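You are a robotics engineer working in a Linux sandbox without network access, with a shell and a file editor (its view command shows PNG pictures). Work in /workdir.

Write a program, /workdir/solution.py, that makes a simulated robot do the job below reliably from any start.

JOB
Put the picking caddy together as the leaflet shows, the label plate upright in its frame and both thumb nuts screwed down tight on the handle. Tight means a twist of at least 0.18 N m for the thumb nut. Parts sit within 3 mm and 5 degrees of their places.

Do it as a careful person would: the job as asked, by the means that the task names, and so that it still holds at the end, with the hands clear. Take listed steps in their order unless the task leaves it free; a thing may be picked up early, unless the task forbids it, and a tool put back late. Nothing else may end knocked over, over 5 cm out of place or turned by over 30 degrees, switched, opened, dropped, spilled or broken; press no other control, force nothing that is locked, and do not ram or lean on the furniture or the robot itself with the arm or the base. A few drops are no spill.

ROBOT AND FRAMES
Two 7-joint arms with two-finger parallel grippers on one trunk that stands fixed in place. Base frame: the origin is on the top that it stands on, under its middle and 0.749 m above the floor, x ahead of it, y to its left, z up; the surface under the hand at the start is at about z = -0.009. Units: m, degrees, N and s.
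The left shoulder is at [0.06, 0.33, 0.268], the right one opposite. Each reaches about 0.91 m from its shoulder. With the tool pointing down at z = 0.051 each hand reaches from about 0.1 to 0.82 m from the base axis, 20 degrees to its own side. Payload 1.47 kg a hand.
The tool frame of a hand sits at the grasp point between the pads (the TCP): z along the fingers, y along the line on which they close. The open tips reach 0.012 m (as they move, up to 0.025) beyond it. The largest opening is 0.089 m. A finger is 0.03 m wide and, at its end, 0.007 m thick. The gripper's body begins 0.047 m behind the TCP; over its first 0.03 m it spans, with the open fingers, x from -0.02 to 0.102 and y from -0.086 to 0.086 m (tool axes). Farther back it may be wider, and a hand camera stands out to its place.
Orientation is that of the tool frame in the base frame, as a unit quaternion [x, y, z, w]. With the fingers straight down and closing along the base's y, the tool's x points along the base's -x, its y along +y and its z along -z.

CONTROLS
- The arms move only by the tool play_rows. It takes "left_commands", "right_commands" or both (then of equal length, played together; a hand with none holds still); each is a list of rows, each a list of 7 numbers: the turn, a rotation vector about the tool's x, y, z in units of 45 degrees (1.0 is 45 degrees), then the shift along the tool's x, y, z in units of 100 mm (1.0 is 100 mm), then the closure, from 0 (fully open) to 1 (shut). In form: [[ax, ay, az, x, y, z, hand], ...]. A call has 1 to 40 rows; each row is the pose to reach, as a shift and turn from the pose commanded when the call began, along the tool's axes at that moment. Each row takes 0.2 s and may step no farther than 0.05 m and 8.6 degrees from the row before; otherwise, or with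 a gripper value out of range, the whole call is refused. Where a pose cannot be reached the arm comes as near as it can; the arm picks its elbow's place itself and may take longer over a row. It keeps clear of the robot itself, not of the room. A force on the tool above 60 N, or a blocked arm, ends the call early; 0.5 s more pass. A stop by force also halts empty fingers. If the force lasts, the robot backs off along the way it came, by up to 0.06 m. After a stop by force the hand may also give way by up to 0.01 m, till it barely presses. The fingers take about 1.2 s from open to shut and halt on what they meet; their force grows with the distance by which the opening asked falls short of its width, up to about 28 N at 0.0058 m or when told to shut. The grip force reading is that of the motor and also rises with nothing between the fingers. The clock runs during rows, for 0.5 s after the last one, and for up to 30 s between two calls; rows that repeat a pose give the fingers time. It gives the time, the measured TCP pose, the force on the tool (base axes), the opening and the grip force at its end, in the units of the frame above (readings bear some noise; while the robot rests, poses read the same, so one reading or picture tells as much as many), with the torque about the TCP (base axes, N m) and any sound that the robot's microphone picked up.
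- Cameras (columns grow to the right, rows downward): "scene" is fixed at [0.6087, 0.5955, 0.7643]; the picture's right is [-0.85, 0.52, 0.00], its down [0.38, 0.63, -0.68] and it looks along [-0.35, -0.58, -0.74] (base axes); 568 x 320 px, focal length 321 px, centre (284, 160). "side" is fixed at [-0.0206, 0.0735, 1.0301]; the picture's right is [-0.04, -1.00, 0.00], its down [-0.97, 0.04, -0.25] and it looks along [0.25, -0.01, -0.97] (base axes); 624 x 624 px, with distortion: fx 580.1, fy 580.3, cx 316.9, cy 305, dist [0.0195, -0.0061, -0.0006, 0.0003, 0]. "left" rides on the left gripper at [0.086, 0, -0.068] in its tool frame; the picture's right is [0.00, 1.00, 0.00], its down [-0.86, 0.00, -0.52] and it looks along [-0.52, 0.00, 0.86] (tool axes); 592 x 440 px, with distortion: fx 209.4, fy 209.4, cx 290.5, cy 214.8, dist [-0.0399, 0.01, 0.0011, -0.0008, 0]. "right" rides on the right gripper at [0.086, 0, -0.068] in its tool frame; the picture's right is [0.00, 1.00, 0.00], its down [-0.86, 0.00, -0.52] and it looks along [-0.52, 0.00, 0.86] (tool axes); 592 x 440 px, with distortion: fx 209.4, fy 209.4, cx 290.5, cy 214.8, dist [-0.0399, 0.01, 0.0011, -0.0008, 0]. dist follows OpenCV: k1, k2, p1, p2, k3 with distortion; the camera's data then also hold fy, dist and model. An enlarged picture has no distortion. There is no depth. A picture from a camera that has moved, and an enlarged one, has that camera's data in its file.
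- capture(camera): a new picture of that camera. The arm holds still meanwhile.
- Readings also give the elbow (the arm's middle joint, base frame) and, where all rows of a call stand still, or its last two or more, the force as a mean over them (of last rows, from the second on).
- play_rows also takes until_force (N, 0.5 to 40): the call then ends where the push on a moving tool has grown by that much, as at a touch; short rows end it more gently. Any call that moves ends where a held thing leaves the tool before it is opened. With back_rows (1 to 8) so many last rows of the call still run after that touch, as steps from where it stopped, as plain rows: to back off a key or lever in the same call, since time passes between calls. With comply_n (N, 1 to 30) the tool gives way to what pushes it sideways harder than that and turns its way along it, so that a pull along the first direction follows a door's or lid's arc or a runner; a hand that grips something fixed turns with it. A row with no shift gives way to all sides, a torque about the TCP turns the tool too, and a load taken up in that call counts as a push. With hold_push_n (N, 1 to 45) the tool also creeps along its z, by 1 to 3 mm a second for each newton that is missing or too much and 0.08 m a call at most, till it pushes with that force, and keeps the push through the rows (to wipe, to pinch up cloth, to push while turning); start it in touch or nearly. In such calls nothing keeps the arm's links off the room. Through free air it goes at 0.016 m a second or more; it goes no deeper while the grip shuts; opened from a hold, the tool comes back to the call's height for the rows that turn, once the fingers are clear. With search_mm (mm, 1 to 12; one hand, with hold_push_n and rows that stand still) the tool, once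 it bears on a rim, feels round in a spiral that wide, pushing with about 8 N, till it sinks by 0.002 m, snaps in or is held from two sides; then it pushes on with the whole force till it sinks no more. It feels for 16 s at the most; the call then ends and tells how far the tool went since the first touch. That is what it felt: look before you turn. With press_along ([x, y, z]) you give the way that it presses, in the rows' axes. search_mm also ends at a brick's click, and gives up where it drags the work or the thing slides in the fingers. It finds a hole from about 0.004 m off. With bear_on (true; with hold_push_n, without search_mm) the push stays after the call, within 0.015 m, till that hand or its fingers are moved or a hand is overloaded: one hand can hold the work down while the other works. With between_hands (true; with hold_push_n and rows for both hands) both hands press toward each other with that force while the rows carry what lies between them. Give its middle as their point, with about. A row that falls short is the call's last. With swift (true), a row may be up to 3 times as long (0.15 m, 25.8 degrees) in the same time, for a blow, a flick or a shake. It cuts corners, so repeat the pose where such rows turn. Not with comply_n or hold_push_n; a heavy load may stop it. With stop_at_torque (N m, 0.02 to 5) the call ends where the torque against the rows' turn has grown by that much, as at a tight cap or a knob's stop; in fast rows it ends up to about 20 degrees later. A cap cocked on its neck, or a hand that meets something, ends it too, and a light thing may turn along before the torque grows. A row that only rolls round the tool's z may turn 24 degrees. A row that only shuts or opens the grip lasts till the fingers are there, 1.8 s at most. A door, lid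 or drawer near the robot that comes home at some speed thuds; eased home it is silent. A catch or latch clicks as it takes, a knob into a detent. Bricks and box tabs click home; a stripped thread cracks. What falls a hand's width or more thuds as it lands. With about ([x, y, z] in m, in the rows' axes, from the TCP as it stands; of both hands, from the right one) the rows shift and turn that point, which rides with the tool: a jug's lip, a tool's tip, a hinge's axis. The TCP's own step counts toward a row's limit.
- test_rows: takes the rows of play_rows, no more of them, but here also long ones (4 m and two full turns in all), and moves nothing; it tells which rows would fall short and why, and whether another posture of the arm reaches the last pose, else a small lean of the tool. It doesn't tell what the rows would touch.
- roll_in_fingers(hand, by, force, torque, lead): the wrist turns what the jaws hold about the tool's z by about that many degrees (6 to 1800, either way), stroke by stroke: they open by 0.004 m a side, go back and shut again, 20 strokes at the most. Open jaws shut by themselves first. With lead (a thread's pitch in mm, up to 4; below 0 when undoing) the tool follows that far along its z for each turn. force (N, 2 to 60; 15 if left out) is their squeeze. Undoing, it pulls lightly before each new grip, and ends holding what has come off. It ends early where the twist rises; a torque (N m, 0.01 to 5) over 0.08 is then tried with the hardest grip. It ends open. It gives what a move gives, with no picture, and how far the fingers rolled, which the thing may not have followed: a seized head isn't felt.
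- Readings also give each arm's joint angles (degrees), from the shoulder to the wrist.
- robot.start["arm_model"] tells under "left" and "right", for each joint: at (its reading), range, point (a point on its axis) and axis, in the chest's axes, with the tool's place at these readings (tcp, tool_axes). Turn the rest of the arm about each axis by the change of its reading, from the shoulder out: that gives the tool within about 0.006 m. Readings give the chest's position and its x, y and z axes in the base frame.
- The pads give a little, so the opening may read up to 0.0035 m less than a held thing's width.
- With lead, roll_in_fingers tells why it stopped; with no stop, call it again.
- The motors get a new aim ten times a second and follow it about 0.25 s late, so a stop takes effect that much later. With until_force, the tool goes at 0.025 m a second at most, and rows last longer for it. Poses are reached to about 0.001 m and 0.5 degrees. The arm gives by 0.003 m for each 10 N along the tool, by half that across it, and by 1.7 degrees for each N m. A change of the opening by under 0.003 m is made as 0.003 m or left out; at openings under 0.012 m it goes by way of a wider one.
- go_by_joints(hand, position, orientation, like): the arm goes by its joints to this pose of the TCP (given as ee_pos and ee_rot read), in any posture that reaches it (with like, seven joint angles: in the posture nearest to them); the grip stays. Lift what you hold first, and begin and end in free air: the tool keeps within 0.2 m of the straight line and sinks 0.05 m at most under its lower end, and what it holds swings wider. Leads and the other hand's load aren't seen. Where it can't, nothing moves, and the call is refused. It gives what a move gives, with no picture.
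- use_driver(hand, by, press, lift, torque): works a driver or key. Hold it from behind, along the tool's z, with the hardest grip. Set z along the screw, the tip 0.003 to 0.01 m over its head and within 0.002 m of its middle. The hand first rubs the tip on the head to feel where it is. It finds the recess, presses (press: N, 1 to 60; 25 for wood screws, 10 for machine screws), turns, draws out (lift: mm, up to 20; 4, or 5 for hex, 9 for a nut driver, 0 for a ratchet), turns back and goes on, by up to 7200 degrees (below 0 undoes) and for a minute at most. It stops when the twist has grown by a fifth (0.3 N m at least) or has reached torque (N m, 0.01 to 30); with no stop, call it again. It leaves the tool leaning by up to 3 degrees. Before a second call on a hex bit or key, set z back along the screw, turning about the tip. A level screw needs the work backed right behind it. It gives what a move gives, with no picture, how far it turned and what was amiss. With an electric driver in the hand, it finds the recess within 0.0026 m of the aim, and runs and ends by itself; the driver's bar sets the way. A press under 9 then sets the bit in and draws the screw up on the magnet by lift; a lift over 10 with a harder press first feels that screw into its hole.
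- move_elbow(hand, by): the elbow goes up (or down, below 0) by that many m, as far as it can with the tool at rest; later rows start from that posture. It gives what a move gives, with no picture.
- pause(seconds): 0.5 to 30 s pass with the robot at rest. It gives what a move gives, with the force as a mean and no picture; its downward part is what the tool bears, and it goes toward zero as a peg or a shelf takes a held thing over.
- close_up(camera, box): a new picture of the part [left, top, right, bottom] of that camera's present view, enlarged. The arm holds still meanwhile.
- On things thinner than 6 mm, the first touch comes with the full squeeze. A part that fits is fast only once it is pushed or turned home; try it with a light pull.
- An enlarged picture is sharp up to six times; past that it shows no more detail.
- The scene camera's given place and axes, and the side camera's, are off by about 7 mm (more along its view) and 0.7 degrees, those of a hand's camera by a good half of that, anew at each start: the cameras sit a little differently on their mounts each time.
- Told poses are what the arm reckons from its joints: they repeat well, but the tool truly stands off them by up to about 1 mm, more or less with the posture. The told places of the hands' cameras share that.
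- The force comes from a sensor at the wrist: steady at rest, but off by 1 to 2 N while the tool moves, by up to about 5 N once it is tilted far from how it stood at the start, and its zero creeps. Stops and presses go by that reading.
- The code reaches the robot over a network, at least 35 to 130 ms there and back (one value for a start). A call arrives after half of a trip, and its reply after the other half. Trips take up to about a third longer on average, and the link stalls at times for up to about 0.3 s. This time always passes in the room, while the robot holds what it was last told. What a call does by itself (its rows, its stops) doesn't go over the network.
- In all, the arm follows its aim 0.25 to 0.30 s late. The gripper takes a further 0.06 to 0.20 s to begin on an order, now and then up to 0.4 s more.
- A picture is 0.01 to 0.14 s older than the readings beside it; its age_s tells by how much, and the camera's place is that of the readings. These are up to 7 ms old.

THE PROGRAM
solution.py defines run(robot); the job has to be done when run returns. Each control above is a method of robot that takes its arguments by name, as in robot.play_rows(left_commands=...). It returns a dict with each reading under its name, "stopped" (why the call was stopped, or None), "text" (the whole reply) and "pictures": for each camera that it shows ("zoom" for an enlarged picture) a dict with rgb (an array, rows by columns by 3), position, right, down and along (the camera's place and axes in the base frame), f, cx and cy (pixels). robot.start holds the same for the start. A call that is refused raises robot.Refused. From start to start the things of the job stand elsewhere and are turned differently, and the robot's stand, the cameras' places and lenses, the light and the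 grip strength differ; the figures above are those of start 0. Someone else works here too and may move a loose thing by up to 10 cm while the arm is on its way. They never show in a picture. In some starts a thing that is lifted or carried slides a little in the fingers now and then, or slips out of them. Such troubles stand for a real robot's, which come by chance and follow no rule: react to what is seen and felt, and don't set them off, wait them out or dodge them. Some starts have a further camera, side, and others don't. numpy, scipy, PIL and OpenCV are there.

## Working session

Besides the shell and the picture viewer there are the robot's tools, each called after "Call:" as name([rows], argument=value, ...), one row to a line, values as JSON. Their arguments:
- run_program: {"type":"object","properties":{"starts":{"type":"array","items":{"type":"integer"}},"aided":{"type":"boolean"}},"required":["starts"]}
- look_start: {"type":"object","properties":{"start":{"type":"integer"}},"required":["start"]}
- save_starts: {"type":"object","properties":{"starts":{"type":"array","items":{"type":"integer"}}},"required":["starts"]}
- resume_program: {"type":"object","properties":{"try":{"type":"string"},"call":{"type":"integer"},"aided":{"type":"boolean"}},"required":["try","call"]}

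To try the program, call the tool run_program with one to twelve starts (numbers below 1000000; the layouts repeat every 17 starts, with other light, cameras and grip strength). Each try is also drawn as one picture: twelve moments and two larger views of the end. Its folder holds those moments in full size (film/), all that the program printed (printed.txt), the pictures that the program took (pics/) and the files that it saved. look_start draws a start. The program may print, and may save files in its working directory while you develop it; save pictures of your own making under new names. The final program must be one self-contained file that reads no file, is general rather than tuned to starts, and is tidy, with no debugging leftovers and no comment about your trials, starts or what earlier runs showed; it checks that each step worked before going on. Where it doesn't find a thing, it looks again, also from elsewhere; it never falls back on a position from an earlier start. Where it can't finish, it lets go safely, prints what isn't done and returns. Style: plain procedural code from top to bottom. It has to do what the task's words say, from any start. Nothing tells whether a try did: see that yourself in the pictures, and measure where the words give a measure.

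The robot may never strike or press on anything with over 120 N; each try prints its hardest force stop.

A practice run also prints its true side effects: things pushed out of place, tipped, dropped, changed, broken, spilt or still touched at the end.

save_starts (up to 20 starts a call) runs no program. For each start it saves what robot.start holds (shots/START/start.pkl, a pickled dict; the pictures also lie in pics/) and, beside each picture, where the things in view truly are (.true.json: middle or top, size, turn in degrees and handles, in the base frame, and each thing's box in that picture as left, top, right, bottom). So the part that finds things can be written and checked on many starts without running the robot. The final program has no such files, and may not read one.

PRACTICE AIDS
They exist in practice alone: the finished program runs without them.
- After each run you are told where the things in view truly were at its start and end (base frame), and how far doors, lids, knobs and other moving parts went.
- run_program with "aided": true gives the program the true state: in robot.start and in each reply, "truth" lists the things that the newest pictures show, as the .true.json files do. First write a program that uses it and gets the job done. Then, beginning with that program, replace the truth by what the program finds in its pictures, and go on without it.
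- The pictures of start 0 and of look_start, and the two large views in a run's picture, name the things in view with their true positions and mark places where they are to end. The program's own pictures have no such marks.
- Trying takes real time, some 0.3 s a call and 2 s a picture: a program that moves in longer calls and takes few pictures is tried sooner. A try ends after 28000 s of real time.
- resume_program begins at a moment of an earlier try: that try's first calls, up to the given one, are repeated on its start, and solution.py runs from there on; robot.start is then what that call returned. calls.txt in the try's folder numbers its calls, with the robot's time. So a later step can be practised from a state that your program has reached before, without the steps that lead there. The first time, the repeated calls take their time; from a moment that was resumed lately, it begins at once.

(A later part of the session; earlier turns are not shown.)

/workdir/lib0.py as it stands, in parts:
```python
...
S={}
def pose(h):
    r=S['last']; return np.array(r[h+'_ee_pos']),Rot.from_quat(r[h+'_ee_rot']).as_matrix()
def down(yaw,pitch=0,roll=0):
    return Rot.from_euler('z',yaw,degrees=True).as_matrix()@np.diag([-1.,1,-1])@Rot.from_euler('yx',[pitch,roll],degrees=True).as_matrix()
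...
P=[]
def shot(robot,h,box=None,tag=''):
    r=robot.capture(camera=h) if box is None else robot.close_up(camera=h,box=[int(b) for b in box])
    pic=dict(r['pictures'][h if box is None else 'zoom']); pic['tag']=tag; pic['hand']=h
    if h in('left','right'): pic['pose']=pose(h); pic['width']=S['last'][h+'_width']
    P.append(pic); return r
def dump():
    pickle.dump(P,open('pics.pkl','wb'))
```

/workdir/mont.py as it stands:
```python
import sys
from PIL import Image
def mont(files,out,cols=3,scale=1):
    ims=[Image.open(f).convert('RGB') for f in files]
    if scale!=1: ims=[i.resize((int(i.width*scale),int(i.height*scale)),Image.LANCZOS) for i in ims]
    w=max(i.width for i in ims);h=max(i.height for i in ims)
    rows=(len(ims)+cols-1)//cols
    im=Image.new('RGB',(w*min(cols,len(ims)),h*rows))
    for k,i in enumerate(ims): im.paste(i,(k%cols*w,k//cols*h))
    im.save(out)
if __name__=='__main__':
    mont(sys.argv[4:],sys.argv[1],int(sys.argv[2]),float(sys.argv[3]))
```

```bash
cd /workdir; d=$(ls -d runs/* | tail -1); cat $d/printed.txt; ls $d $d/pics; cat $d/calls.txt
```

```text
move left [0.3  0.45 0.28] err [-0.4  0.5  0. ] [-0.11  0.2   0.25] None [30.3, -57.9, -37.2, 141.5, -30.6, 90.4, -112.0] F [0.3, 0.2, -0.3] w 0.0888 [] 0.9
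clock: 2.4
left_ee_pos: [0.2996, 0.4505, 0.28]
left_ee_rot: [-0.498, 0.867, 0.0, -0.002]
left_force: [0.3, 0.2, -0.3]
left_ft_torque: [-0.02, 0.04, 0.01]
left_width: 0.0888
left_grip_force: 0.0
left_joint angles: [30.3, -57.9, -37.2, 141.5, -30.6, 90.4, -112.0]
left_elbow: [-0.119, 0.4712, 0.4592]
right_ee_pos: [0.4477, -0.1158, 0.2622]
right_ee_rot: [0.0, 1.0, 0.001, -0.001]
right_force: [0.0, 0.1, 0.0]
right_ft_torque: [-0.02, 0.0, 0.0]
right_width: 0.0888
right_grip_force: 0.0
right_joint angles: [34.2, -6.3, -5.0, 118.2, -0.5, 68.1, -150.7]
right_elbow: [0.0789, -0.3231, 0.5649]
left joints allow a turn about the tool's z of: [120.0, -360.0]
chest position: [-0.0001, -0.0003, 0.2679]
chest axes: [[1.0, 0.0001, 0.0], [-0.0001, 1.0, 0.0], [0.0, 0.0, 1.0]]
taken ['stopped', 'text', 'taken', 'truth', 'pictures'] 0.6447339057922363
move right [0.3   0.095 0.22 ] err [ 0.2  0.1 -0.1] [0.11 0.   0.11] None [48.1, 4.2, 12.8, 113.5, -1.1, 62.5, -118.6] F [0.0, 0.1, 0.1] w 0.0888 [] 0.8
move right [0.265 0.095 0.16 ] err [-0.1  0.1 -0.6] [ 0.   -0.16  0.  ] None [51.8, 5.2, 12.7, 122.7, -1.5, 52.3, -24.5] F [0.0, -0.1, 0.2] w 0.0888 [] 1.1
1.92 times; it has an f, cx and cy of its own {'position': array([0.2653, 0.183 , 0.2272]), 'right': array([ 1.e+00, -0.e+00, -4.e-04]), 'down': array([ 2.000e-04, -8.557e-01,  5.174e-01]), 'along': array([-3.000e-04, -5.174e-01, -8.557e-01]), 'f': 401.5, 'cx': 283.8, 'cy': 432.4, 'age_s': 0.025, 'rgb': (444, 592, 3)}
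1.07 times; it has an f, cx and cy of its own {'position': array([0.2653, 0.183 , 0.2272]), 'right': array([ 1.e+00,  3.e-04, -4.e-04]), 'down': array([ 5.000e-04, -8.558e-01,  5.173e-01]), 'along': array([-2.000e-04, -5.173e-01, -8.558e-01]), 'f': 224.1, 'cx': 284.9, 'cy': 239.7, 'age_s': 0.051, 'rgb': (444, 592, 3)}
1.43 times; it has an f, cx and cy of its own {'position': array([0.2653, 0.183 , 0.2273]), 'right': array([ 1.e+00,  5.e-04, -4.e-04]), 'down': array([ 7.000e-04, -8.558e-01,  5.173e-01]), 'along': array([-1.000e-04, -5.173e-01, -8.558e-01]), 'f': 299.9, 'cx': 280.5, 'cy': 170.0, 'age_s': 0.045, 'rgb': (444, 592, 3)}
move right [0.265 0.095 0.16 ] err [ 0.4 -0.6  0. ] [-0.    0.23  0.  ] None [54.2, 4.9, 10.2, 122.9, -1.3, 52.1, 65.3] F [0.0, 0.1, 0.2] w 0.0 [] 1.2
{'stopped': None, 'text': "right hand would fall short: row 10, 11, 12, 13, 14 (row 10: the arm would meet the robot's body; short by 0.035 m and 0.0 degrees; no clear posture reaches the last pose from here)", 'right hand would fall short': "row 10, 11, 12, 13, 14 (row 10: the arm would meet the robot's body; short by 0.035 m and 0.0 degrees; no clear posture reaches the last pose from here)", 'truth': [{'name': 'long partition', 'centre': [0.381, -0.175, 0.029], 'size': [0.196, 0.014, 0.067], 'yaw': -88.0, 'tilt': 0, 'foot_top_z': [-0.004, 0.063]}, {'name': 'short divider', 'centre': [0.314, 0.442, 0.028], 'size': [0.074, 0.003, 0.064], 'yaw': 2.0, 'tilt': 0, 'foot_top_z': [-0.004, 0.06]}, {'name': 'short divider', 'centre': [0.316, 0.392, 0.028], 'size': [0.074, 0.003, 0.064], 'yaw': 2.0, 'tilt': 0, 'foot_top_z': [-0.004, 0.06]}, {'name': 'short divider', 'centre': [0.318, 0.343, 0.028], 'size': [0.074, 0.003, 0.064], 'yaw': 2.0, 'tilt': 0, 'foot_top_z': [-0.004, 0.06]}, {'name': 'short divider',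 'centre': [0.321, 0.293, 0.028], 'size': [0.074, 0.003, 0.064], 'yaw': 2.0, 'tilt': 0, 'foot_top_z': [-0.004, 0.06]}, {'name': 'label plate', 'centre': [0.208, 0.343, 0.021], 'size': [0.061, 0.003, 0.05], 'yaw': -88.0, 'tilt': 0, 'foot_top_z': [-0.004, 0.046]}, {'name': 'carry handle', 'centre': [0.149, -0.164, 0.023], 'size': [0.248, 0.026, 0.064], 'yaw': -161.0, 'tilt': 0, 'foot_top_z': [-0.009, 0.055]}, {'name': 'thumb nut', 'centre': [0.281, -0.274, -0.001], 'size': [0.029, 0.029, 0.016], 'yaw': -33.0, 'tilt': 0, 'foot_top_z': [-0.009, 0.007]}, {'name': 'thumb nut', 'centre': [0.516, -0.152, -0.001], 'size': [0.029, 0.029, 0.016], 'yaw': -4.0, 'tilt': 0, 'foot_top_z': [-0.009, 0.007]}, {'name': 'caddy tub', 'centre': [0.265, 0.095, 0.036], 'size': [0.25, 0.168, 0.09], 'yaw': -88.0, 'tilt': 0, 'foot_top_z': [-0.009, 0.081]}, {'name': 'leaflet', 'centre': [0.565, 0.199, 0.123], 'size': [0.42, 0.193, 0.265], 'yaw': -72.0, 'tilt': 0, 'foot_top_z': [-0.009, 0.256]}], 'pictures': {}} 0.2802698612213135
{'stopped': None, 'text': "right hand would fall short: row 12, 13, 14, 15, 16 (row 12: the arm would meet the robot's body; short by 0.018 m and 4.0 degrees; no clear posture reaches the last pose from here; it does with the tool turned by [-11.0, -11.0, 0.0] degrees about the base axes)", 'right hand would fall short': "row 12, 13, 14, 15, 16 (row 12: the arm would meet the robot's body; short by 0.018 m and 4.0 degrees; no clear posture reaches the last pose from here; it does with the tool turned by [-11.0, -11.0, 0.0] degrees about the base axes)", 'truth': [{'name': 'long partition', 'centre': [0.381, -0.175, 0.029], 'size': [0.196, 0.014, 0.067], 'yaw': -88.0, 'tilt': 0, 'foot_top_z': [-0.004, 0.063]}, {'name': 'short divider', 'centre': [0.314, 0.442, 0.028], 'size':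 [0.074, 0.003, 0.064], 'yaw': 2.0, 'tilt': 0, 'foot_top_z': [-0.004, 0.06]}, {'name': 'short divider', 'centre': [0.316, 0.392, 0.028], 'size': [0.074, 0.003, 0.064], 'yaw': 2.0, 'tilt': 0, 'foot_top_z': [-0.004, 0.06]}, {'name': 'short divider', 'centre': [0.318, 0.343, 0.028], 'size': [0.074, 0.003, 0.064], 'yaw': 2.0, 'tilt': 0, 'foot_top_z': [-0.004, 0.06]}, {'name': 'short divider', 'centre': [0.321, 0.293, 0.028], 'size': [0.074, 0.003, 0.064], 'yaw': 2.0, 'tilt': 0, 'foot_top_z': [-0.004, 0.06]}, {'name': 'label plate', 'centre': [0.208, 0.343, 0.021], 'size': [0.061, 0.003, 0.05], 'yaw': -88.0, 'tilt': 0, 'foot_top_z': [-0.004, 0.046]}, {'name': 'carry handle', 'centre': [0.149, -0.164, 0.023], 'size': [0.248, 0.026, 0.064], 'yaw': -161.0, 'tilt': 0, 'foot_top_z': [-0.009, 0.055]}, {'name': 'thumb nut', 'centre': [0.281, -0.274, -0.001], 'size': [0.029, 0.029, 0.016], 'yaw': -33.0, 'tilt': 0, 'foot_top_z': [-0.009, 0.007]}, {'name': 'thumb nut', 'centre': [0.516, -0.152, -0.001], 'size': [0.029, 0.029, 0.016], 'yaw': -4.0, 'tilt': 0, 'foot_top_z': [-0.009, 0.007]}, {'name': 'caddy tub', 'centre': [0.265, 0.095, 0.036], 'size': [0.25, 0.168, 0.09], 'yaw': -88.0, 'tilt': 0, 'foot_top_z': [-0.009, 0.081]}, {'name': 'leaflet', 'centre': [0.565, 0.199, 0.123], 'size': [0.42, 0.193, 0.265], 'yaw': -72.0, 'tilt': 0, 'foot_top_z': [-0.009, 0.256]}], 'pictures': {}} 0.24967050552368164
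{'stopped': None, 'text': 'right hand would fall short: row 11, 12, 13 (row 11: joint 2, 4 at its end (1 is at the shoulder); short by 0.019 m and 0.0 degrees; another posture of the arm reaches the last pose)', 'right hand would fall short': 'row 11, 12, 13 (row 11: joint 2, 4 at its end (1 is at the shoulder); short by 0.019 m and 0.0 degrees; another posture of the arm reaches the last pose)', 'truth': [{'name': 'long partition', 'centre': [0.381, -0.175, 0.029], 'size': [0.196, 0.014, 0.067], 'yaw': -88.0, 'tilt': 0, 'foot_top_z': [-0.004, 0.063]}, {'name': 'short divider', 'centre': [0.314, 0.442, 0.028], 'size': [0.074, 0.003, 0.064], 'yaw': 2.0, 'tilt': 0, 'foot_top_z': [-0.004, 0.06]}, {'name': 'short divider', 'centre': [0.316, 0.392, 0.028], 'size': [0.074, 0.003, 0.064], 'yaw': 2.0, 'tilt': 0, 'foot_top_z': [-0.004, 0.06]}, {'name': 'short divider', 'centre': [0.318, 0.343, 0.028], 'size': [0.074, 0.003, 0.064], 'yaw': 2.0, 'tilt': 0, 'foot_top_z': [-0.004, 0.06]}, {'name': 'short divider', 'centre': [0.321, 0.293, 0.028], 'size': [0.074, 0.003, 0.064], 'yaw': 2.0, 'tilt': 0, 'foot_top_z': [-0.004, 0.06]}, {'name': 'label plate', 'centre': [0.208, 0.343, 0.021], 'size': [0.061, 0.003, 0.05], 'yaw': -88.0, 'tilt': 0, 'foot_top_z': [-0.004, 0.046]}, {'name': 'carry handle', 'centre': [0.149, -0.164, 0.023], 'size': [0.248, 0.026, 0.064], 'yaw': -161.0, 'tilt': 0, 'foot_top_z': [-0.009, 0.055]}, {'name': 'thumb nut', 'centre': [0.281, -0.274, -0.001], 'size': [0.029, 0.029, 0.016], 'yaw': -33.0, 'tilt': 0, 'foot_top_z': [-0.009, 0.007]}, {'name': 'thumb nut', 'centre': [0.516, -0.152, -0.001], 'size': [0.029, 0.029, 0.016], 'yaw': -4.0, 'tilt': 0, 'foot_top_z': [-0.009, 0.007]}, {'name': 'caddy tub', 'centre': [0.265, 0.095, 0.036], 'size': [0.25, 0.168, 0.09], 'yaw':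 -88.0, 'tilt': 0, 'foot_top_z': [-0.009, 0.081]}, {'name': 'leaflet', 'centre': [0.565, 0.199, 0.123], 'size': [0.42, 0.193, 0.265], 'yaw': -72.0, 'tilt': 0, 'foot_top_z': [-0.009, 0.256]}], 'pictures': {}} 0.23038911819458008
{'stopped': None, 'text': 'right hand would fall short: row 11, 12, 13, 14, 15, 16, 17, 18, 19 (row 11: the arm is stretched; short by 0.006 m and 1.0 degrees; no clear posture reaches the last pose from here)', 'right hand would fall short': 'row 11, 12, 13, 14, 15, 16, 17, 18, 19 (row 11: the arm is stretched; short by 0.006 m and 1.0 degrees; no clear posture reaches the last pose from here)', 'truth': [{'name': 'long partition', 'centre': [0.381, -0.175, 0.029], 'size': [0.196, 0.014, 0.067], 'yaw': -88.0, 'tilt': 0, 'foot_top_z': [-0.004, 0.063]}, {'name': 'short divider', 'centre': [0.314, 0.442, 0.028], 'size': [0.074, 0.003, 0.064], 'yaw': 2.0, 'tilt': 0, 'foot_top_z': [-0.004, 0.06]}, {'name': 'short divider', 'centre': [0.316, 0.392, 0.028], 'size': [0.074, 0.003, 0.064], 'yaw': 2.0, 'tilt': 0, 'foot_top_z': [-0.004, 0.06]}, {'name': 'short divider', 'centre': [0.318, 0.343, 0.028], 'size': [0.074, 0.003, 0.064], 'yaw': 2.0, 'tilt': 0, 'foot_top_z': [-0.004, 0.06]}, {'name': 'short divider', 'centre': [0.321, 0.293, 0.028], 'size': [0.074, 0.003, 0.064], 'yaw': 2.0, 'tilt': 0, 'foot_top_z': [-0.004, 0.06]}, {'name': 'label plate', 'centre': [0.208, 0.343, 0.021], 'size': [0.061, 0.003, 0.05], 'yaw': -88.0, 'tilt': 0, 'foot_top_z': [-0.004, 0.046]}, {'name': 'carry handle', 'centre': [0.149, -0.164, 0.023], 'size': [0.248, 0.026, 0.064], 'yaw': -161.0, 'tilt': 0, 'foot_top_z': [-0.009, 0.055]}, {'name': 'thumb nut', 'centre': [0.281, -0.274, -0.001], 'size': [0.029, 0.029, 0.016], 'yaw': -33.0, 'tilt': 0, 'foot_top_z': [-0.009, 0.007]}, {'name':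 'thumb nut', 'centre': [0.516, -0.152, -0.001], 'size': [0.029, 0.029, 0.016], 'yaw': -4.0, 'tilt': 0, 'foot_top_z': [-0.009, 0.007]}, {'name': 'caddy tub', 'centre': [0.265, 0.095, 0.036], 'size': [0.25, 0.168, 0.09], 'yaw': -88.0, 'tilt': 0, 'foot_top_z': [-0.009, 0.081]}, {'name': 'leaflet', 'centre': [0.565, 0.199, 0.123], 'size': [0.42, 0.193, 0.265], 'yaw': -72.0, 'tilt': 0, 'foot_top_z': [-0.009, 0.256]}], 'pictures': {}} 0.30557823181152344
runs/003_start0:
calls.txt
film
film.png
pics
pics.pkl
printed.txt
solution.py

runs/003_start0/pics:
000_left.json
000_left.png
000_right.json
000_right.png
000_scene.json
000_scene.png
000_side.json
000_side.png
002_left.json
002_left.png
004_right.json
004_right.png
007_right.json
007_right.png
008_zoom.json
008_zoom.png
009_zoom.json
009_zoom.png
010_zoom.json
010_zoom.png
012_right.json
012_right.png
1 2.4 s play_rows
2 2.4 s capture
3 4.5 s play_rows
4 4.5 s capture
5 7.6 s play_rows
6 7.6 s capture
7 7.7 s close_up
8 7.7 s close_up
9 7.8 s close_up
10 10.8 s play_rows
11 10.9 s capture
12 10.9 s test_rows
13 11.0 s test_rows
14 11.1 s test_rows
15 11.1 s test_rows
```

```bash
cd /workdir; d=runs/003_start0/pics; python3 mont.py pics/m.png 3 1 $d/002_left.png $d/004_right.png $d/007_right.png $d/008_zoom.png $d/012_right.png runs/003_start0/film/11*.png
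```

```text
(no output)
```

View /workdir/pics/m.png

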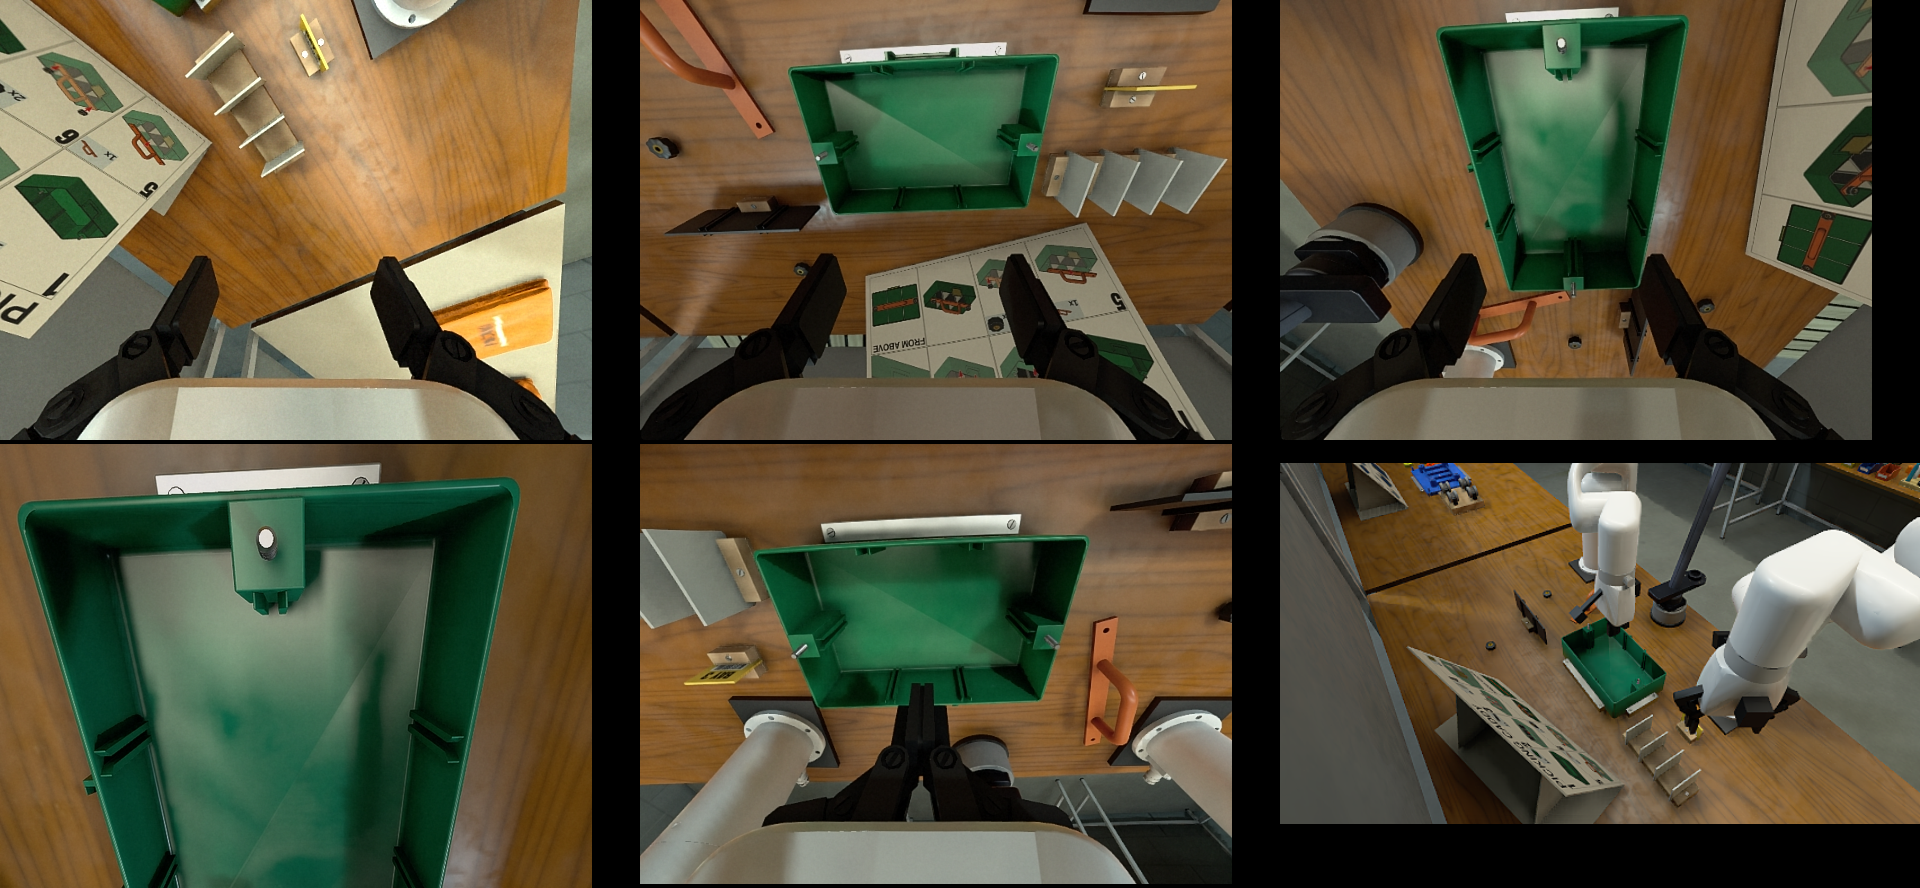

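```bash
cd /workdir; cat >> lib0.py <<'E'
SH={'left':np.array([0.06,0.33]),'right':np.array([0.06,-0.33])}
D=np.diag([-1.,1,-1])
def ori(yaw,lean=(0,0)):
    return Rot.from_rotvec([lean[0],lean[1],0],degrees=True).as_matrix()@down(yaw)
def polar(h,p,R):
    d=np.array(p[:2])-SH[h]; az=np.degrees(np.arctan2(d[1],d[0]))
    ax=np.cross([0,0,-1],R[:,2]); s=np.linalg.norm(ax)
    lean=ax/max(s,1e-9)*np.degrees(np.arctan2(s,-R[2,2]))
    U=Rot.from_rotvec(-lean,degrees=True).as_matrix()@R@D
    yaw=np.degrees(np.arctan2(U[1,0],U[0,0]))
    return np.array([np.hypot(*d),az,p[2],(yaw-az)%360,lean[0],lean[1]])
def unpolar(h,s):
    a=np.radians(s[1]); return np.array([*(SH[h]+s[0]*np.array([np.cos(a),np.sin(a)])),s[2]]),ori(s[3]+s[1],s[4:6])
def now(h):
    s=polar(h,*pose(h)); q7=S['last'][h+'_joint angles'][6]
    want=180+(q7 if h=='left' else -q7)
    s[3]=want+(s[3]-want+180)%360-180
    return s
def arc(h,a,b,n=None):
    n=n or int(max(1,abs(a[1]-b[1])/15,abs(a[3]+a[1]-b[3]-b[1])/45)+0.99)
    return [unpolar(h,a+(b-a)*i/n) for i in range(1,n+1)]
def rel(h,wps,grip=0):
    p0,R0=pose(h)
    return [[float(x) for x in [*(Rot.from_matrix(R0.T@R).as_rotvec(degrees=True)/45),*(R0.T@(np.array(p)-p0)*10),grip]] for p,R in wps]
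def dense(h,wps,step=0.04):
    p,R=pose(h); out=[]
    for q,Q in wps:
        q=np.array(q,float); rv=Rot.from_matrix(R.T@Q).as_rotvec()
        n=int(max(1,np.ceil(np.linalg.norm(q-p)/step),np.ceil(np.degrees(np.linalg.norm(rv))/7.5)))
        out+=[(p+(q-p)*i/n,R@Rot.from_rotvec(rv*i/n).as_matrix()) for i in range(1,n+1)]
        p,R=q,Q
    return out
def follow(robot,h,wps,grip=0,step=0.04,hold=2,quiet=False,**k):
    d=dense(h,wps,step); d+=[d[-1]]*hold
    for i in range(0,len(d),20):
        r=robot.play_rows(**{h+'_commands':rel(h,d[i:i+20],grip)},**k); S['last']=r
        if r['stopped']: break
    q,Q=pose(h); p,R=wps[-1]
    if not quiet: print('go',h,np.round(p,3),'err',np.round((q-p)*1000,1),np.round(Rot.from_matrix(R.T@Q).as_rotvec(degrees=True),2),r['stopped'],np.round(r[h+'_joint angles']).astype(int),'F',r[h+'_force'],'w',r[h+'_width'])
    return r
def go(robot,h,p,R,**k):
    return follow(robot,h,arc(h,now(h),polar(h,p,R)),**k)
def park(robot,h):
    p,R=pose(h)
    if p[2]<0.3: follow(robot,h,[([p[0],p[1],0.31],R)],quiet=True)
    go(robot,h,*unpolar(h,np.array([0.38,75 if h=='left' else -75,0.32,90 if h=='left' else 270,0,0])))
def test(robot,h,wps):
    r=robot.test_rows(**{h+'_commands':rel(h,wps)}); return r['text']
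E
cat lib0.py > solution.py; cat >> solution.py <<'E'
def run(robot):
    S['last']=robot.start
    park(robot,'left'); park(robot,'right')
    for p in ([0.208,0.343,0.04],[0.182,0.426,0.04],[0.17,0.175,0.06]):
      for yaw in (90,-90):
        for pitch in (-30,-15,0,15,30):
            R=down(yaw,pitch); up=[p[0],p[1],0.15]
            w=arc('left',now('left'),polar('left',up,R))+[(p,R)]
            t=test(robot,'left',w); print(p,yaw,pitch,len(w),t[-130:] if 'short' in t else t)
    for h in ('right','left'):
      for p in ([0.118,-0.266,0.01],[0.053,-0.218,0.01],[0.099,-0.229,0.01],[0.128,-0.211,0.01],[0.169,-0.28,0.01],[0.127,-0.021,0.01]):
        d=np.array(p[:2])-(SH['right'] if p[1]<-0.1 else 0); d/=np.linalg.norm(d)
        for lean in (0,15,30,45):
            s=''
            for yaw in range(0,360,30):
                R=ori(yaw+np.degrees(np.arctan2(d[1],d[0])),np.array([-d[1],d[0]])*lean); up=np.array(p)-R[:,2]*0.1
                t=test(robot,h,arc(h,now(h),polar(h,[0.3,-0.15,0.2],R))+[(up,R),(p,R)])
                s+='.' if 'no clear' in t else ('a' if 'another' in t else ('x' if 'would fall' in t else 'O'))
            print(h,p,lean,s)
E
```

```text
(no output)
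```

Call:
run_program(starts=[0], aided=true)

```text
start 0: the program ran to its end; ended at 49 s after 612 calls; force stops 0; side effects: none; picture: runs/004_start0/film.png
truly, at the start (base frame, m): long partition middle [0.381, -0.175, 0.029], turned -88.0 degrees; short divider middle [0.314, 0.442, 0.028], turned 2.0 degrees; short divider middle [0.316, 0.392, 0.028], turned 2.0 degrees; short divider middle [0.318, 0.343, 0.028], turned 2.0 degrees; short divider middle [0.321, 0.293, 0.028], turned 2.0 degrees; label plate middle [0.208, 0.343, 0.021], turned -88.0 degrees; carry handle middle [0.149, -0.164, 0.023], turned -161.0 degrees; thumb nut middle [0.281, -0.274, -0.001], turned -33.0 degrees; thumb nut middle [0.516, -0.152, -0.001], turned -4.0 degrees; leaflet middle [0.565, 0.199, 0.123], turned -72.0 degrees; caddy tub middle [0.265, 0.095, 0.036], turned -88.0 degrees
truly, at the end (base frame, m): long partition middle [0.381, -0.175, 0.029], turned -88.0 degrees; short divider middle [0.314, 0.442, 0.028], turned 2.0 degrees; short divider middle [0.316, 0.392, 0.028], turned 2.0 degrees; short divider middle [0.318, 0.343, 0.028], turned 2.0 degrees; short divider middle [0.321, 0.293, 0.028], turned 2.0 degrees; label plate middle [0.208, 0.343, 0.021], turned -88.0 degrees; carry handle middle [0.149, -0.164, 0.023], turned -161.0 degrees; thumb nut middle [0.281, -0.274, -0.001], turned -33.0 degrees; thumb nut middle [0.516, -0.152, -0.001], turned -4.0 degrees
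ure reaches the last pose from here; it does with the tool turned by [15.0, 0.0, 0.0] degrees about the base axes)
[0.17, 0.175, 0.06] -90 -15 10  joint 4, 7 at its end (1 is at the shoulder); short by 0.068 m and 0.0 degrees; another posture of the arm reaches the last pose)
[0.17, 0.175, 0.06] -90 0 10 every row is in reach
[0.17, 0.175, 0.06] -90 15 10 every row is in reach
[0.17, 0.175, 0.06] -90 30 10 every row is in reach
right [0.118, -0.266, 0.01] 0 ............
right [0.118, -0.266, 0.01] 15 ............
right [0.118, -0.266, 0.01] 30 ......O.....
right [0.118, -0.266, 0.01] 45 ......O.....
right [0.053, -0.218, 0.01] 0 ............
right [0.053, -0.218, 0.01] 15 .....aaO....
right [0.053, -0.218, 0.01] 30 .O...OOO...a
right [0.053, -0.218, 0.01] 45 OO..OOaa...a
right [0.099, -0.229, 0.01] 0 ............
right [0.099, -0.229, 0.01] 15 .....aaa....
right [0.099, -0.229, 0.01] 30 .O...OOO...a
right [0.099, -0.229, 0.01] 45 OO...OOO...O
right [0.128, -0.211, 0.01] 0 ..a..aaaa...
right [0.128, -0.211, 0.01] 15 .OO.OOOOO.Oa
right [0.128, -0.211, 0.01] 30 OOOOOOOOOOOa
right [0.128, -0.211, 0.01] 45 OOOOOOOOOOOO
right [0.169, -0.28, 0.01] 0 ............
right [0.169, -0.28, 0.01] 15 .....OOO....
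right [0.169, -0.28, 0.01] 30 .O...OOO...O
right [0.169, -0.28, 0.01] 45 OO...OOO...O
right [0.127, -0.021, 0.01] 0 .aOOOOOOOOOO
right [0.127, -0.021, 0.01] 15 OOOOOOOOOOOO
right [0.127, -0.021, 0.01] 30 OOOOOOOOOOOO
right [0.127, -0.021, 0.01] 45 OOOOOOOOOOOO
left [0.118, -0.266, 0.01] 0 ............
left [0.118, -0.266, 0.01] 15 ............
left [0.118, -0.266, 0.01] 30 ......O.....
left [0.118, -0.266, 0.01] 45 ......O.....
left [0.053, -0.218, 0.01] 0 ............
left [0.053, -0.218, 0.01] 15 .....aaa....
left [0.053, -0.218, 0.01] 30 .O...Oaa...a
left [0.053, -0.218, 0.01] 45 ............
left [0.099, -0.229, 0.01] 0 ............
left [0.099, -0.229, 0.01] 15 ............
left [0.099, -0.229, 0.01] 30 .O...OOO...O
left [0.099, -0.229, 0.01] 45 OO...OOO...O
left [0.128, -0.211, 0.01] 0 ............
left [0.128, -0.211, 0.01] 15 .OO.OOOOO.Oa
left [0.128, -0.211, 0.01] 30 OOOOOOOOOOOO
left [0.128, -0.211, 0.01] 45 OOOOOOOOOOOO
left [0.169, -0.28, 0.01] 0 ............
left [0.169, -0.28, 0.01] 15 .....OOO....
left [0.169, -0.28, 0.01] 30 .O...OOO...O
left [0.169, -0.28, 0.01] 45 OO...OOO...O
left [0.127, -0.021, 0.01] 0 .OOOOOOOOOOO
left [0.127, -0.021, 0.01] 15 OOOOOOOOOOOa
left [0.127, -0.021, 0.01] 30 OOOOOOOOOOOO
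left [0.127, -0.021, 0.01] 45 OOOOOOOOOOOa
```

```bash
cd /workdir; d=$(ls -d runs/* | tail -1); head -34 $d/printed.txt
```

```text
go left [0.158 0.697 0.32 ] err [-0.3  0.3  0.6] [ 0.2  -0.26 -0.07] None [ -2 -40 -53 119 -31  88 -61] F [0.1, 0.1, -0.2] w 0.0888
go right [ 0.158 -0.697  0.32 ] err [ 0.6 -0.7  0.7] [ 0.34  0.04 -0.06] None [-25 -26 -40 120 -16  81 -75] F [0.0, 0.2, 0.3] w 0.0888
[0.208, 0.343, 0.04] 90 -30 6 ; no clear posture reaches the last pose from here; it does with the tool turned by [-11.0, 9.0, 5.0] degrees about the base axes)
[0.208, 0.343, 0.04] 90 -15 6  no clear posture reaches the last pose from here; it does with the tool turned by [-11.0, 10.0, 3.0] degrees about the base axes)
[0.208, 0.343, 0.04] 90 0 6  no clear posture reaches the last pose from here; it does with the tool turned by [-11.0, 11.0, 0.0] degrees about the base axes)
[0.208, 0.343, 0.04] 90 15 6 no clear posture reaches the last pose from here; it does with the tool turned by [-11.0, 10.0, -3.0] degrees about the base axes)
[0.208, 0.343, 0.04] 90 30 6 ; no clear posture reaches the last pose from here; it does with the tool turned by [-15.0, 0.0, 0.0] degrees about the base axes)
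[0.208, 0.343, 0.04] -90 -30 6 ; no clear posture reaches the last pose from here; it does with the tool turned by [0.0, 13.0, -8.0] degrees about the base axes)
[0.208, 0.343, 0.04] -90 -15 6 ; no clear posture reaches the last pose from here; it does with the tool turned by [0.0, 14.0, -4.0] degrees about the base axes)
[0.208, 0.343, 0.04] -90 0 6 s; no clear posture reaches the last pose from here; it does with the tool turned by [0.0, 15.0, 0.0] degrees about the base axes)
[0.208, 0.343, 0.04] -90 15 6 s; no clear posture reaches the last pose from here; it does with the tool turned by [0.0, 14.0, 4.0] degrees about the base axes)
[0.208, 0.343, 0.04] -90 30 6 s; no clear posture reaches the last pose from here; it does with the tool turned by [0.0, 13.0, 7.0] degrees about the base axes)
[0.182, 0.426, 0.04] 90 -30 4 ; no clear posture reaches the last pose from here; it does with the tool turned by [-15.0, 0.0, 0.0] degrees about the base axes)
[0.182, 0.426, 0.04] 90 -15 4 : joint 2, 4 at its end (1 is at the shoulder); short by 0.08 m and 0.0 degrees; another posture of the arm reaches the last pose)
[0.182, 0.426, 0.04] 90 0 4  joint 2, 4 at its end (1 is at the shoulder); short by 0.036 m and 0.0 degrees; another posture of the arm reaches the last pose)
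[0.182, 0.426, 0.04] 90 15 4 every row is in reach
[0.182, 0.426, 0.04] 90 30 4 every row is in reach
[0.182, 0.426, 0.04] -90 -30 4 every row is in reach
[0.182, 0.426, 0.04] -90 -15 4 every row is in reach
[0.182, 0.426, 0.04] -90 0 4  joint 2, 4 at its end (1 is at the shoulder); short by 0.036 m and 0.0 degrees; another posture of the arm reaches the last pose)
[0.182, 0.426, 0.04] -90 15 4 : joint 2, 4 at its end (1 is at the shoulder); short by 0.08 m and 0.0 degrees; another posture of the arm reaches the last pose)
[0.182, 0.426, 0.04] -90 30 4 s; no clear posture reaches the last pose from here; it does with the tool turned by [0.0, 13.0, 7.0] degrees about the base axes)
[0.17, 0.175, 0.06] 90 -30 10 every row is in reach
[0.17, 0.175, 0.06] 90 -15 10 every row is in reach
[0.17, 0.175, 0.06] 90 0 10 every row is in reach
[0.17, 0.175, 0.06] 90 15 10  joint 2, 4 at its end (1 is at the shoulder); short by 0.061 m and 0.0 degrees; another posture of the arm reaches the last pose)
[0.17, 0.175, 0.06] 90 30 10  joint 2, 4 at its end (1 is at the shoulder); short by 0.028 m and 4.0 degrees; another posture of the arm reaches the last pose)
[0.17, 0.175, 0.06] -90 -30 10 s; no clear posture reaches the last pose from here; it does with the tool turned by [15.0, 0.0, 0.0] degrees about the base axes)
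[0.17, 0.175, 0.06] -90 -15 10  joint 4, 7 at its end (1 is at the shoulder); short by 0.068 m and 0.0 degrees; another posture of the arm reaches the last pose)
[0.17, 0.175, 0.06] -90 0 10 every row is in reach
[0.17, 0.175, 0.06] -90 15 10 every row is in reach
[0.17, 0.175, 0.06] -90 30 10 every row is in reach
right [0.118, -0.266, 0.01] 0 ............
right [0.118, -0.266, 0.01] 15 ............
```

```bash
cd /workdir; cat lib0.py > solution.py; cat >> solution.py <<'E'
def code(t): return '.' if 'no clear' in t else ('a' if 'another' in t else ('x' if 'would fall' in t else 'O'))
def run(robot):
    S['last']=robot.start
    park(robot,'left'); park(robot,'right')
    out=open('log.txt','w')
    for actual,g in ((0,0.8),(0.8,0.8),(0.8,0),(0.55,0.55)):
      for h in ('left','right'): follow(robot,h,[pose(h)],grip=actual,hold=6,quiet=True)
      print('actual',actual,'asked',g,S['last']['left_width'],file=out)
      for h in ('left','right'):
       for p in ([0.208,0.343,0.04],):
        for yaw in (90,-90):
          s=''
          for pitch in (-45,-30,-15,0,15,30,45):
            R=down(yaw,pitch); up=[p[0],p[1],0.09]
            w=arc(h,now(h),polar(h,[0.3,0.2,0.15],R))+[(up,R),(p,R)]
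            t=robot.test_rows(**{h+'_commands':rel(h,w,g)})['text']; s+=code(t)
            if pitch==0 and g==.8 and actual==.8: print(t,file=out)
          print(h,p,yaw,s,file=out)
      h='right'
      for p in ([0.118,-0.266,0.01],[0.099,-0.229,0.01]):
        d=np.array(p[:2])-SH['right']; d/=np.linalg.norm(d)
        for lean in (15,22,30):
            s=''
            for yaw in range(90,271,30):
                R=ori(yaw+np.degrees(np.arctan2(d[1],d[0])),np.array([-d[1],d[0]])*lean); up=np.array(p)-R[:,2]*0.1
                t=robot.test_rows(right_commands=rel(h,arc(h,now(h),polar(h,[0.3,-0.15,0.2],R))+[(up,R),(p,R)],g))['text']
                s+=code(t)
            print(h,p,lean,s,file=out)
    go(robot,'left',[0.33,0.12,0.3],down(0),grip=0.55)
    for k,yaw in enumerate((0,90,180)):
        go(robot,'left',[0.33,0.14,0.25],down(yaw),grip=0.55 if k<2 else 1)
        if k==0: go(robot,'right',[0.33,-0.13,0.35],down(90,-58),grip=0)
        shot(robot,'right',[130,0,450,240]); P[-1]['other']=pose('left')
        if k==1:
            for g in (0,1):
                follow(robot,'left',[pose('left')],grip=g,hold=6); shot(robot,'right',[130,0,450,240]); P[-1]['other']=pose('left')
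    dump()
E
```

```text
(no output)
```

Call:
run_program(starts=[0], aided=true)

```text
start 0: the program ran to its end; ended at 80 s after 308 calls; force stops 0; side effects: none; picture: runs/005_start0/film.png
truly, at the start (base frame, m): long partition middle [0.381, -0.175, 0.029], turned -88.0 degrees; short divider middle [0.314, 0.442, 0.028], turned 2.0 degrees; short divider middle [0.316, 0.392, 0.028], turned 2.0 degrees; short divider middle [0.318, 0.343, 0.028], turned 2.0 degrees; short divider middle [0.321, 0.293, 0.028], turned 2.0 degrees; label plate middle [0.208, 0.343, 0.021], turned -88.0 degrees; carry handle middle [0.149, -0.164, 0.023], turned -161.0 degrees; thumb nut middle [0.281, -0.274, -0.001], turned -33.0 degrees; thumb nut middle [0.516, -0.152, -0.001], turned -4.0 degrees; leaflet middle [0.565, 0.199, 0.123], turned -72.0 degrees; caddy tub middle [0.265, 0.095, 0.036], turned -88.0 degrees
truly, at the end (base frame, m): long partition middle [0.381, -0.175, 0.029], turned -88.0 degrees; short divider middle [0.314, 0.442, 0.028], turned 2.0 degrees; short divider middle [0.316, 0.392, 0.028], turned 2.0 degrees; short divider middle [0.318, 0.343, 0.028], turned 2.0 degrees; short divider middle [0.321, 0.293, 0.028], turned 2.0 degrees; label plate middle [0.208, 0.343, 0.021], turned -88.0 degrees; carry handle middle [0.149, -0.164, 0.023], turned -161.0 degrees; thumb nut middle [0.281, -0.274, -0.001], turned -33.0 degrees; thumb nut middle [0.516, -0.152, -0.001], turned -4.0 degrees; caddy tub middle [0.265, 0.095, 0.036], turned -88.0 degrees; leaflet middle [0.565, 0.199, 0.123], turned -72.0 degrees
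go left [0.158 0.697 0.32 ] err [0.  0.5 1.2] [0.24 0.08 0.06] None [ -2 -40 -53 119 -31  88 -61] F [0.1, 0.4, -0.2] w 0.0888
go right [ 0.158 -0.697  0.32 ] err [ 0.1 -0.1 -0.2] [ 0.44  0.17 -0.06] None [-25 -26 -40 120 -16  81 -74] F [0.1, 0.2, 0.3] w 0.0888
go left [0.33 0.12 0.3 ] err [ 0.3 -0.4  0.4] [-0.23 -0.23 -0.46] None [  71  -30  -26  130  -13   78 -129] F [0.0, 0.1, -0.4] w 0.0396
go left [0.33 0.14 0.25] err [ 0.1  0.5 -0.6] [0.34 0.   0.11] None [  70  -33  -29  140  -16   71 -130] F [-0.1, 0.2, -0.4] w 0.0396
go right [ 0.33 -0.13  0.35] err [-0.1  0.2  0.4] [ 0.14 -0.06 -0.08] None [ -6 -42   5 148  62  84  74] F [0.0, 0.6, 1.3] w 0.0888
go left [0.33 0.14 0.25] err [ 0.  -0.3  0.2] [ 0.16 -0.    0.16] None [ 51 -29 -13 140  -7  69 -48] F [-0.1, 0.2, -0.3] w 0.0396
go left [0.33 0.14 0.25] err [0. 0. 0.] [0. 0. 0.] None [ 51 -29 -13 140  -7  69 -48] F [-0.2, 0.2, -0.2] w 0.0888
go left [0.33 0.14 0.25] err [ 0.   0.  -0.1] [0. 0. 0.] None [ 51 -29 -13 140  -7  69 -48] F [-0.1, 0.4, -0.5] w 0.0
go left [0.33 0.14 0.25] err [ 0.1 -0.3  0.3] [ 0.11 -0.    0.11] None [ 33 -28   2 140   1  68  34] F [0.0, 0.3, -0.4] w 0.0
```

```bash
cd /workdir; d=$(ls -d runs/* | tail -1); cat $d/log.txt; python3 mont.py pics/m.png 3 1 $d/pics/*zoom.png $d/film/11*.png
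```

```text
actual 0 asked 0.8 0.0888
left [0.208, 0.343, 0.04] 90 ......O
left [0.208, 0.343, 0.04] -90 O......
right [0.208, 0.343, 0.04] 90 .......
right [0.208, 0.343, 0.04] -90 .......
right [0.118, -0.266, 0.01] 15 .......
right [0.118, -0.266, 0.01] 22 .......
right [0.118, -0.266, 0.01] 30 ...O...
right [0.099, -0.229, 0.01] 15 ..aaa..
right [0.099, -0.229, 0.01] 22 ..OOO..
right [0.099, -0.229, 0.01] 30 ..OOO..
actual 0.8 asked 0.8 0.0176
left hand would fall short: row 9 (row 9: joint 2, 4 at its end (1 is at the shoulder); short by 0.046 m and 0.0 degrees; another posture of the arm reaches the last pose)
left [0.208, 0.343, 0.04] 90 OOaaaOO
left hand would fall short: row 9 (row 9: joint 2, 4 at its end (1 is at the shoulder); short by 0.046 m and 0.0 degrees; another posture of the arm reaches the last pose)
left [0.208, 0.343, 0.04] -90 OOaaaOO
every row is in reach
right [0.208, 0.343, 0.04] 90 OOOO...
every row is in reach
right [0.208, 0.343, 0.04] -90 ...OOOO
right [0.118, -0.266, 0.01] 15 .......
right [0.118, -0.266, 0.01] 22 .......
right [0.118, -0.266, 0.01] 30 ...O...
right [0.099, -0.229, 0.01] 15 ..aaaa.
right [0.099, -0.229, 0.01] 22 ..OOOO.
right [0.099, -0.229, 0.01] 30 OOOOOOO
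actual 0.8 asked 0 0.0176
left [0.208, 0.343, 0.04] 90 OOaaaOO
left [0.208, 0.343, 0.04] -90 OOaaaOO
right [0.208, 0.343, 0.04] 90 OOOO...
right [0.208, 0.343, 0.04] -90 ...OOOO
right [0.118, -0.266, 0.01] 15 .......
right [0.118, -0.266, 0.01] 22 .......
right [0.118, -0.266, 0.01] 30 ...O...
right [0.099, -0.229, 0.01] 15 ..aaaa.
right [0.099, -0.229, 0.01] 22 ..OOOO.
right [0.099, -0.229, 0.01] 30 OOOOOOO
actual 0.55 asked 0.55 0.0396
left [0.208, 0.343, 0.04] 90 .....OO
left [0.208, 0.343, 0.04] -90 OO.....
right [0.208, 0.343, 0.04] 90 .......
right [0.208, 0.343, 0.04] -90 .......
right [0.118, -0.266, 0.01] 15 .......
right [0.118, -0.266, 0.01] 22 .......
right [0.118, -0.266, 0.01] 30 ...O...
right [0.099, -0.229, 0.01] 15 ..aaa..
right [0.099, -0.229, 0.01] 22 ..OOOO.
right [0.099, -0.229, 0.01] 30 .OOOOO.
```

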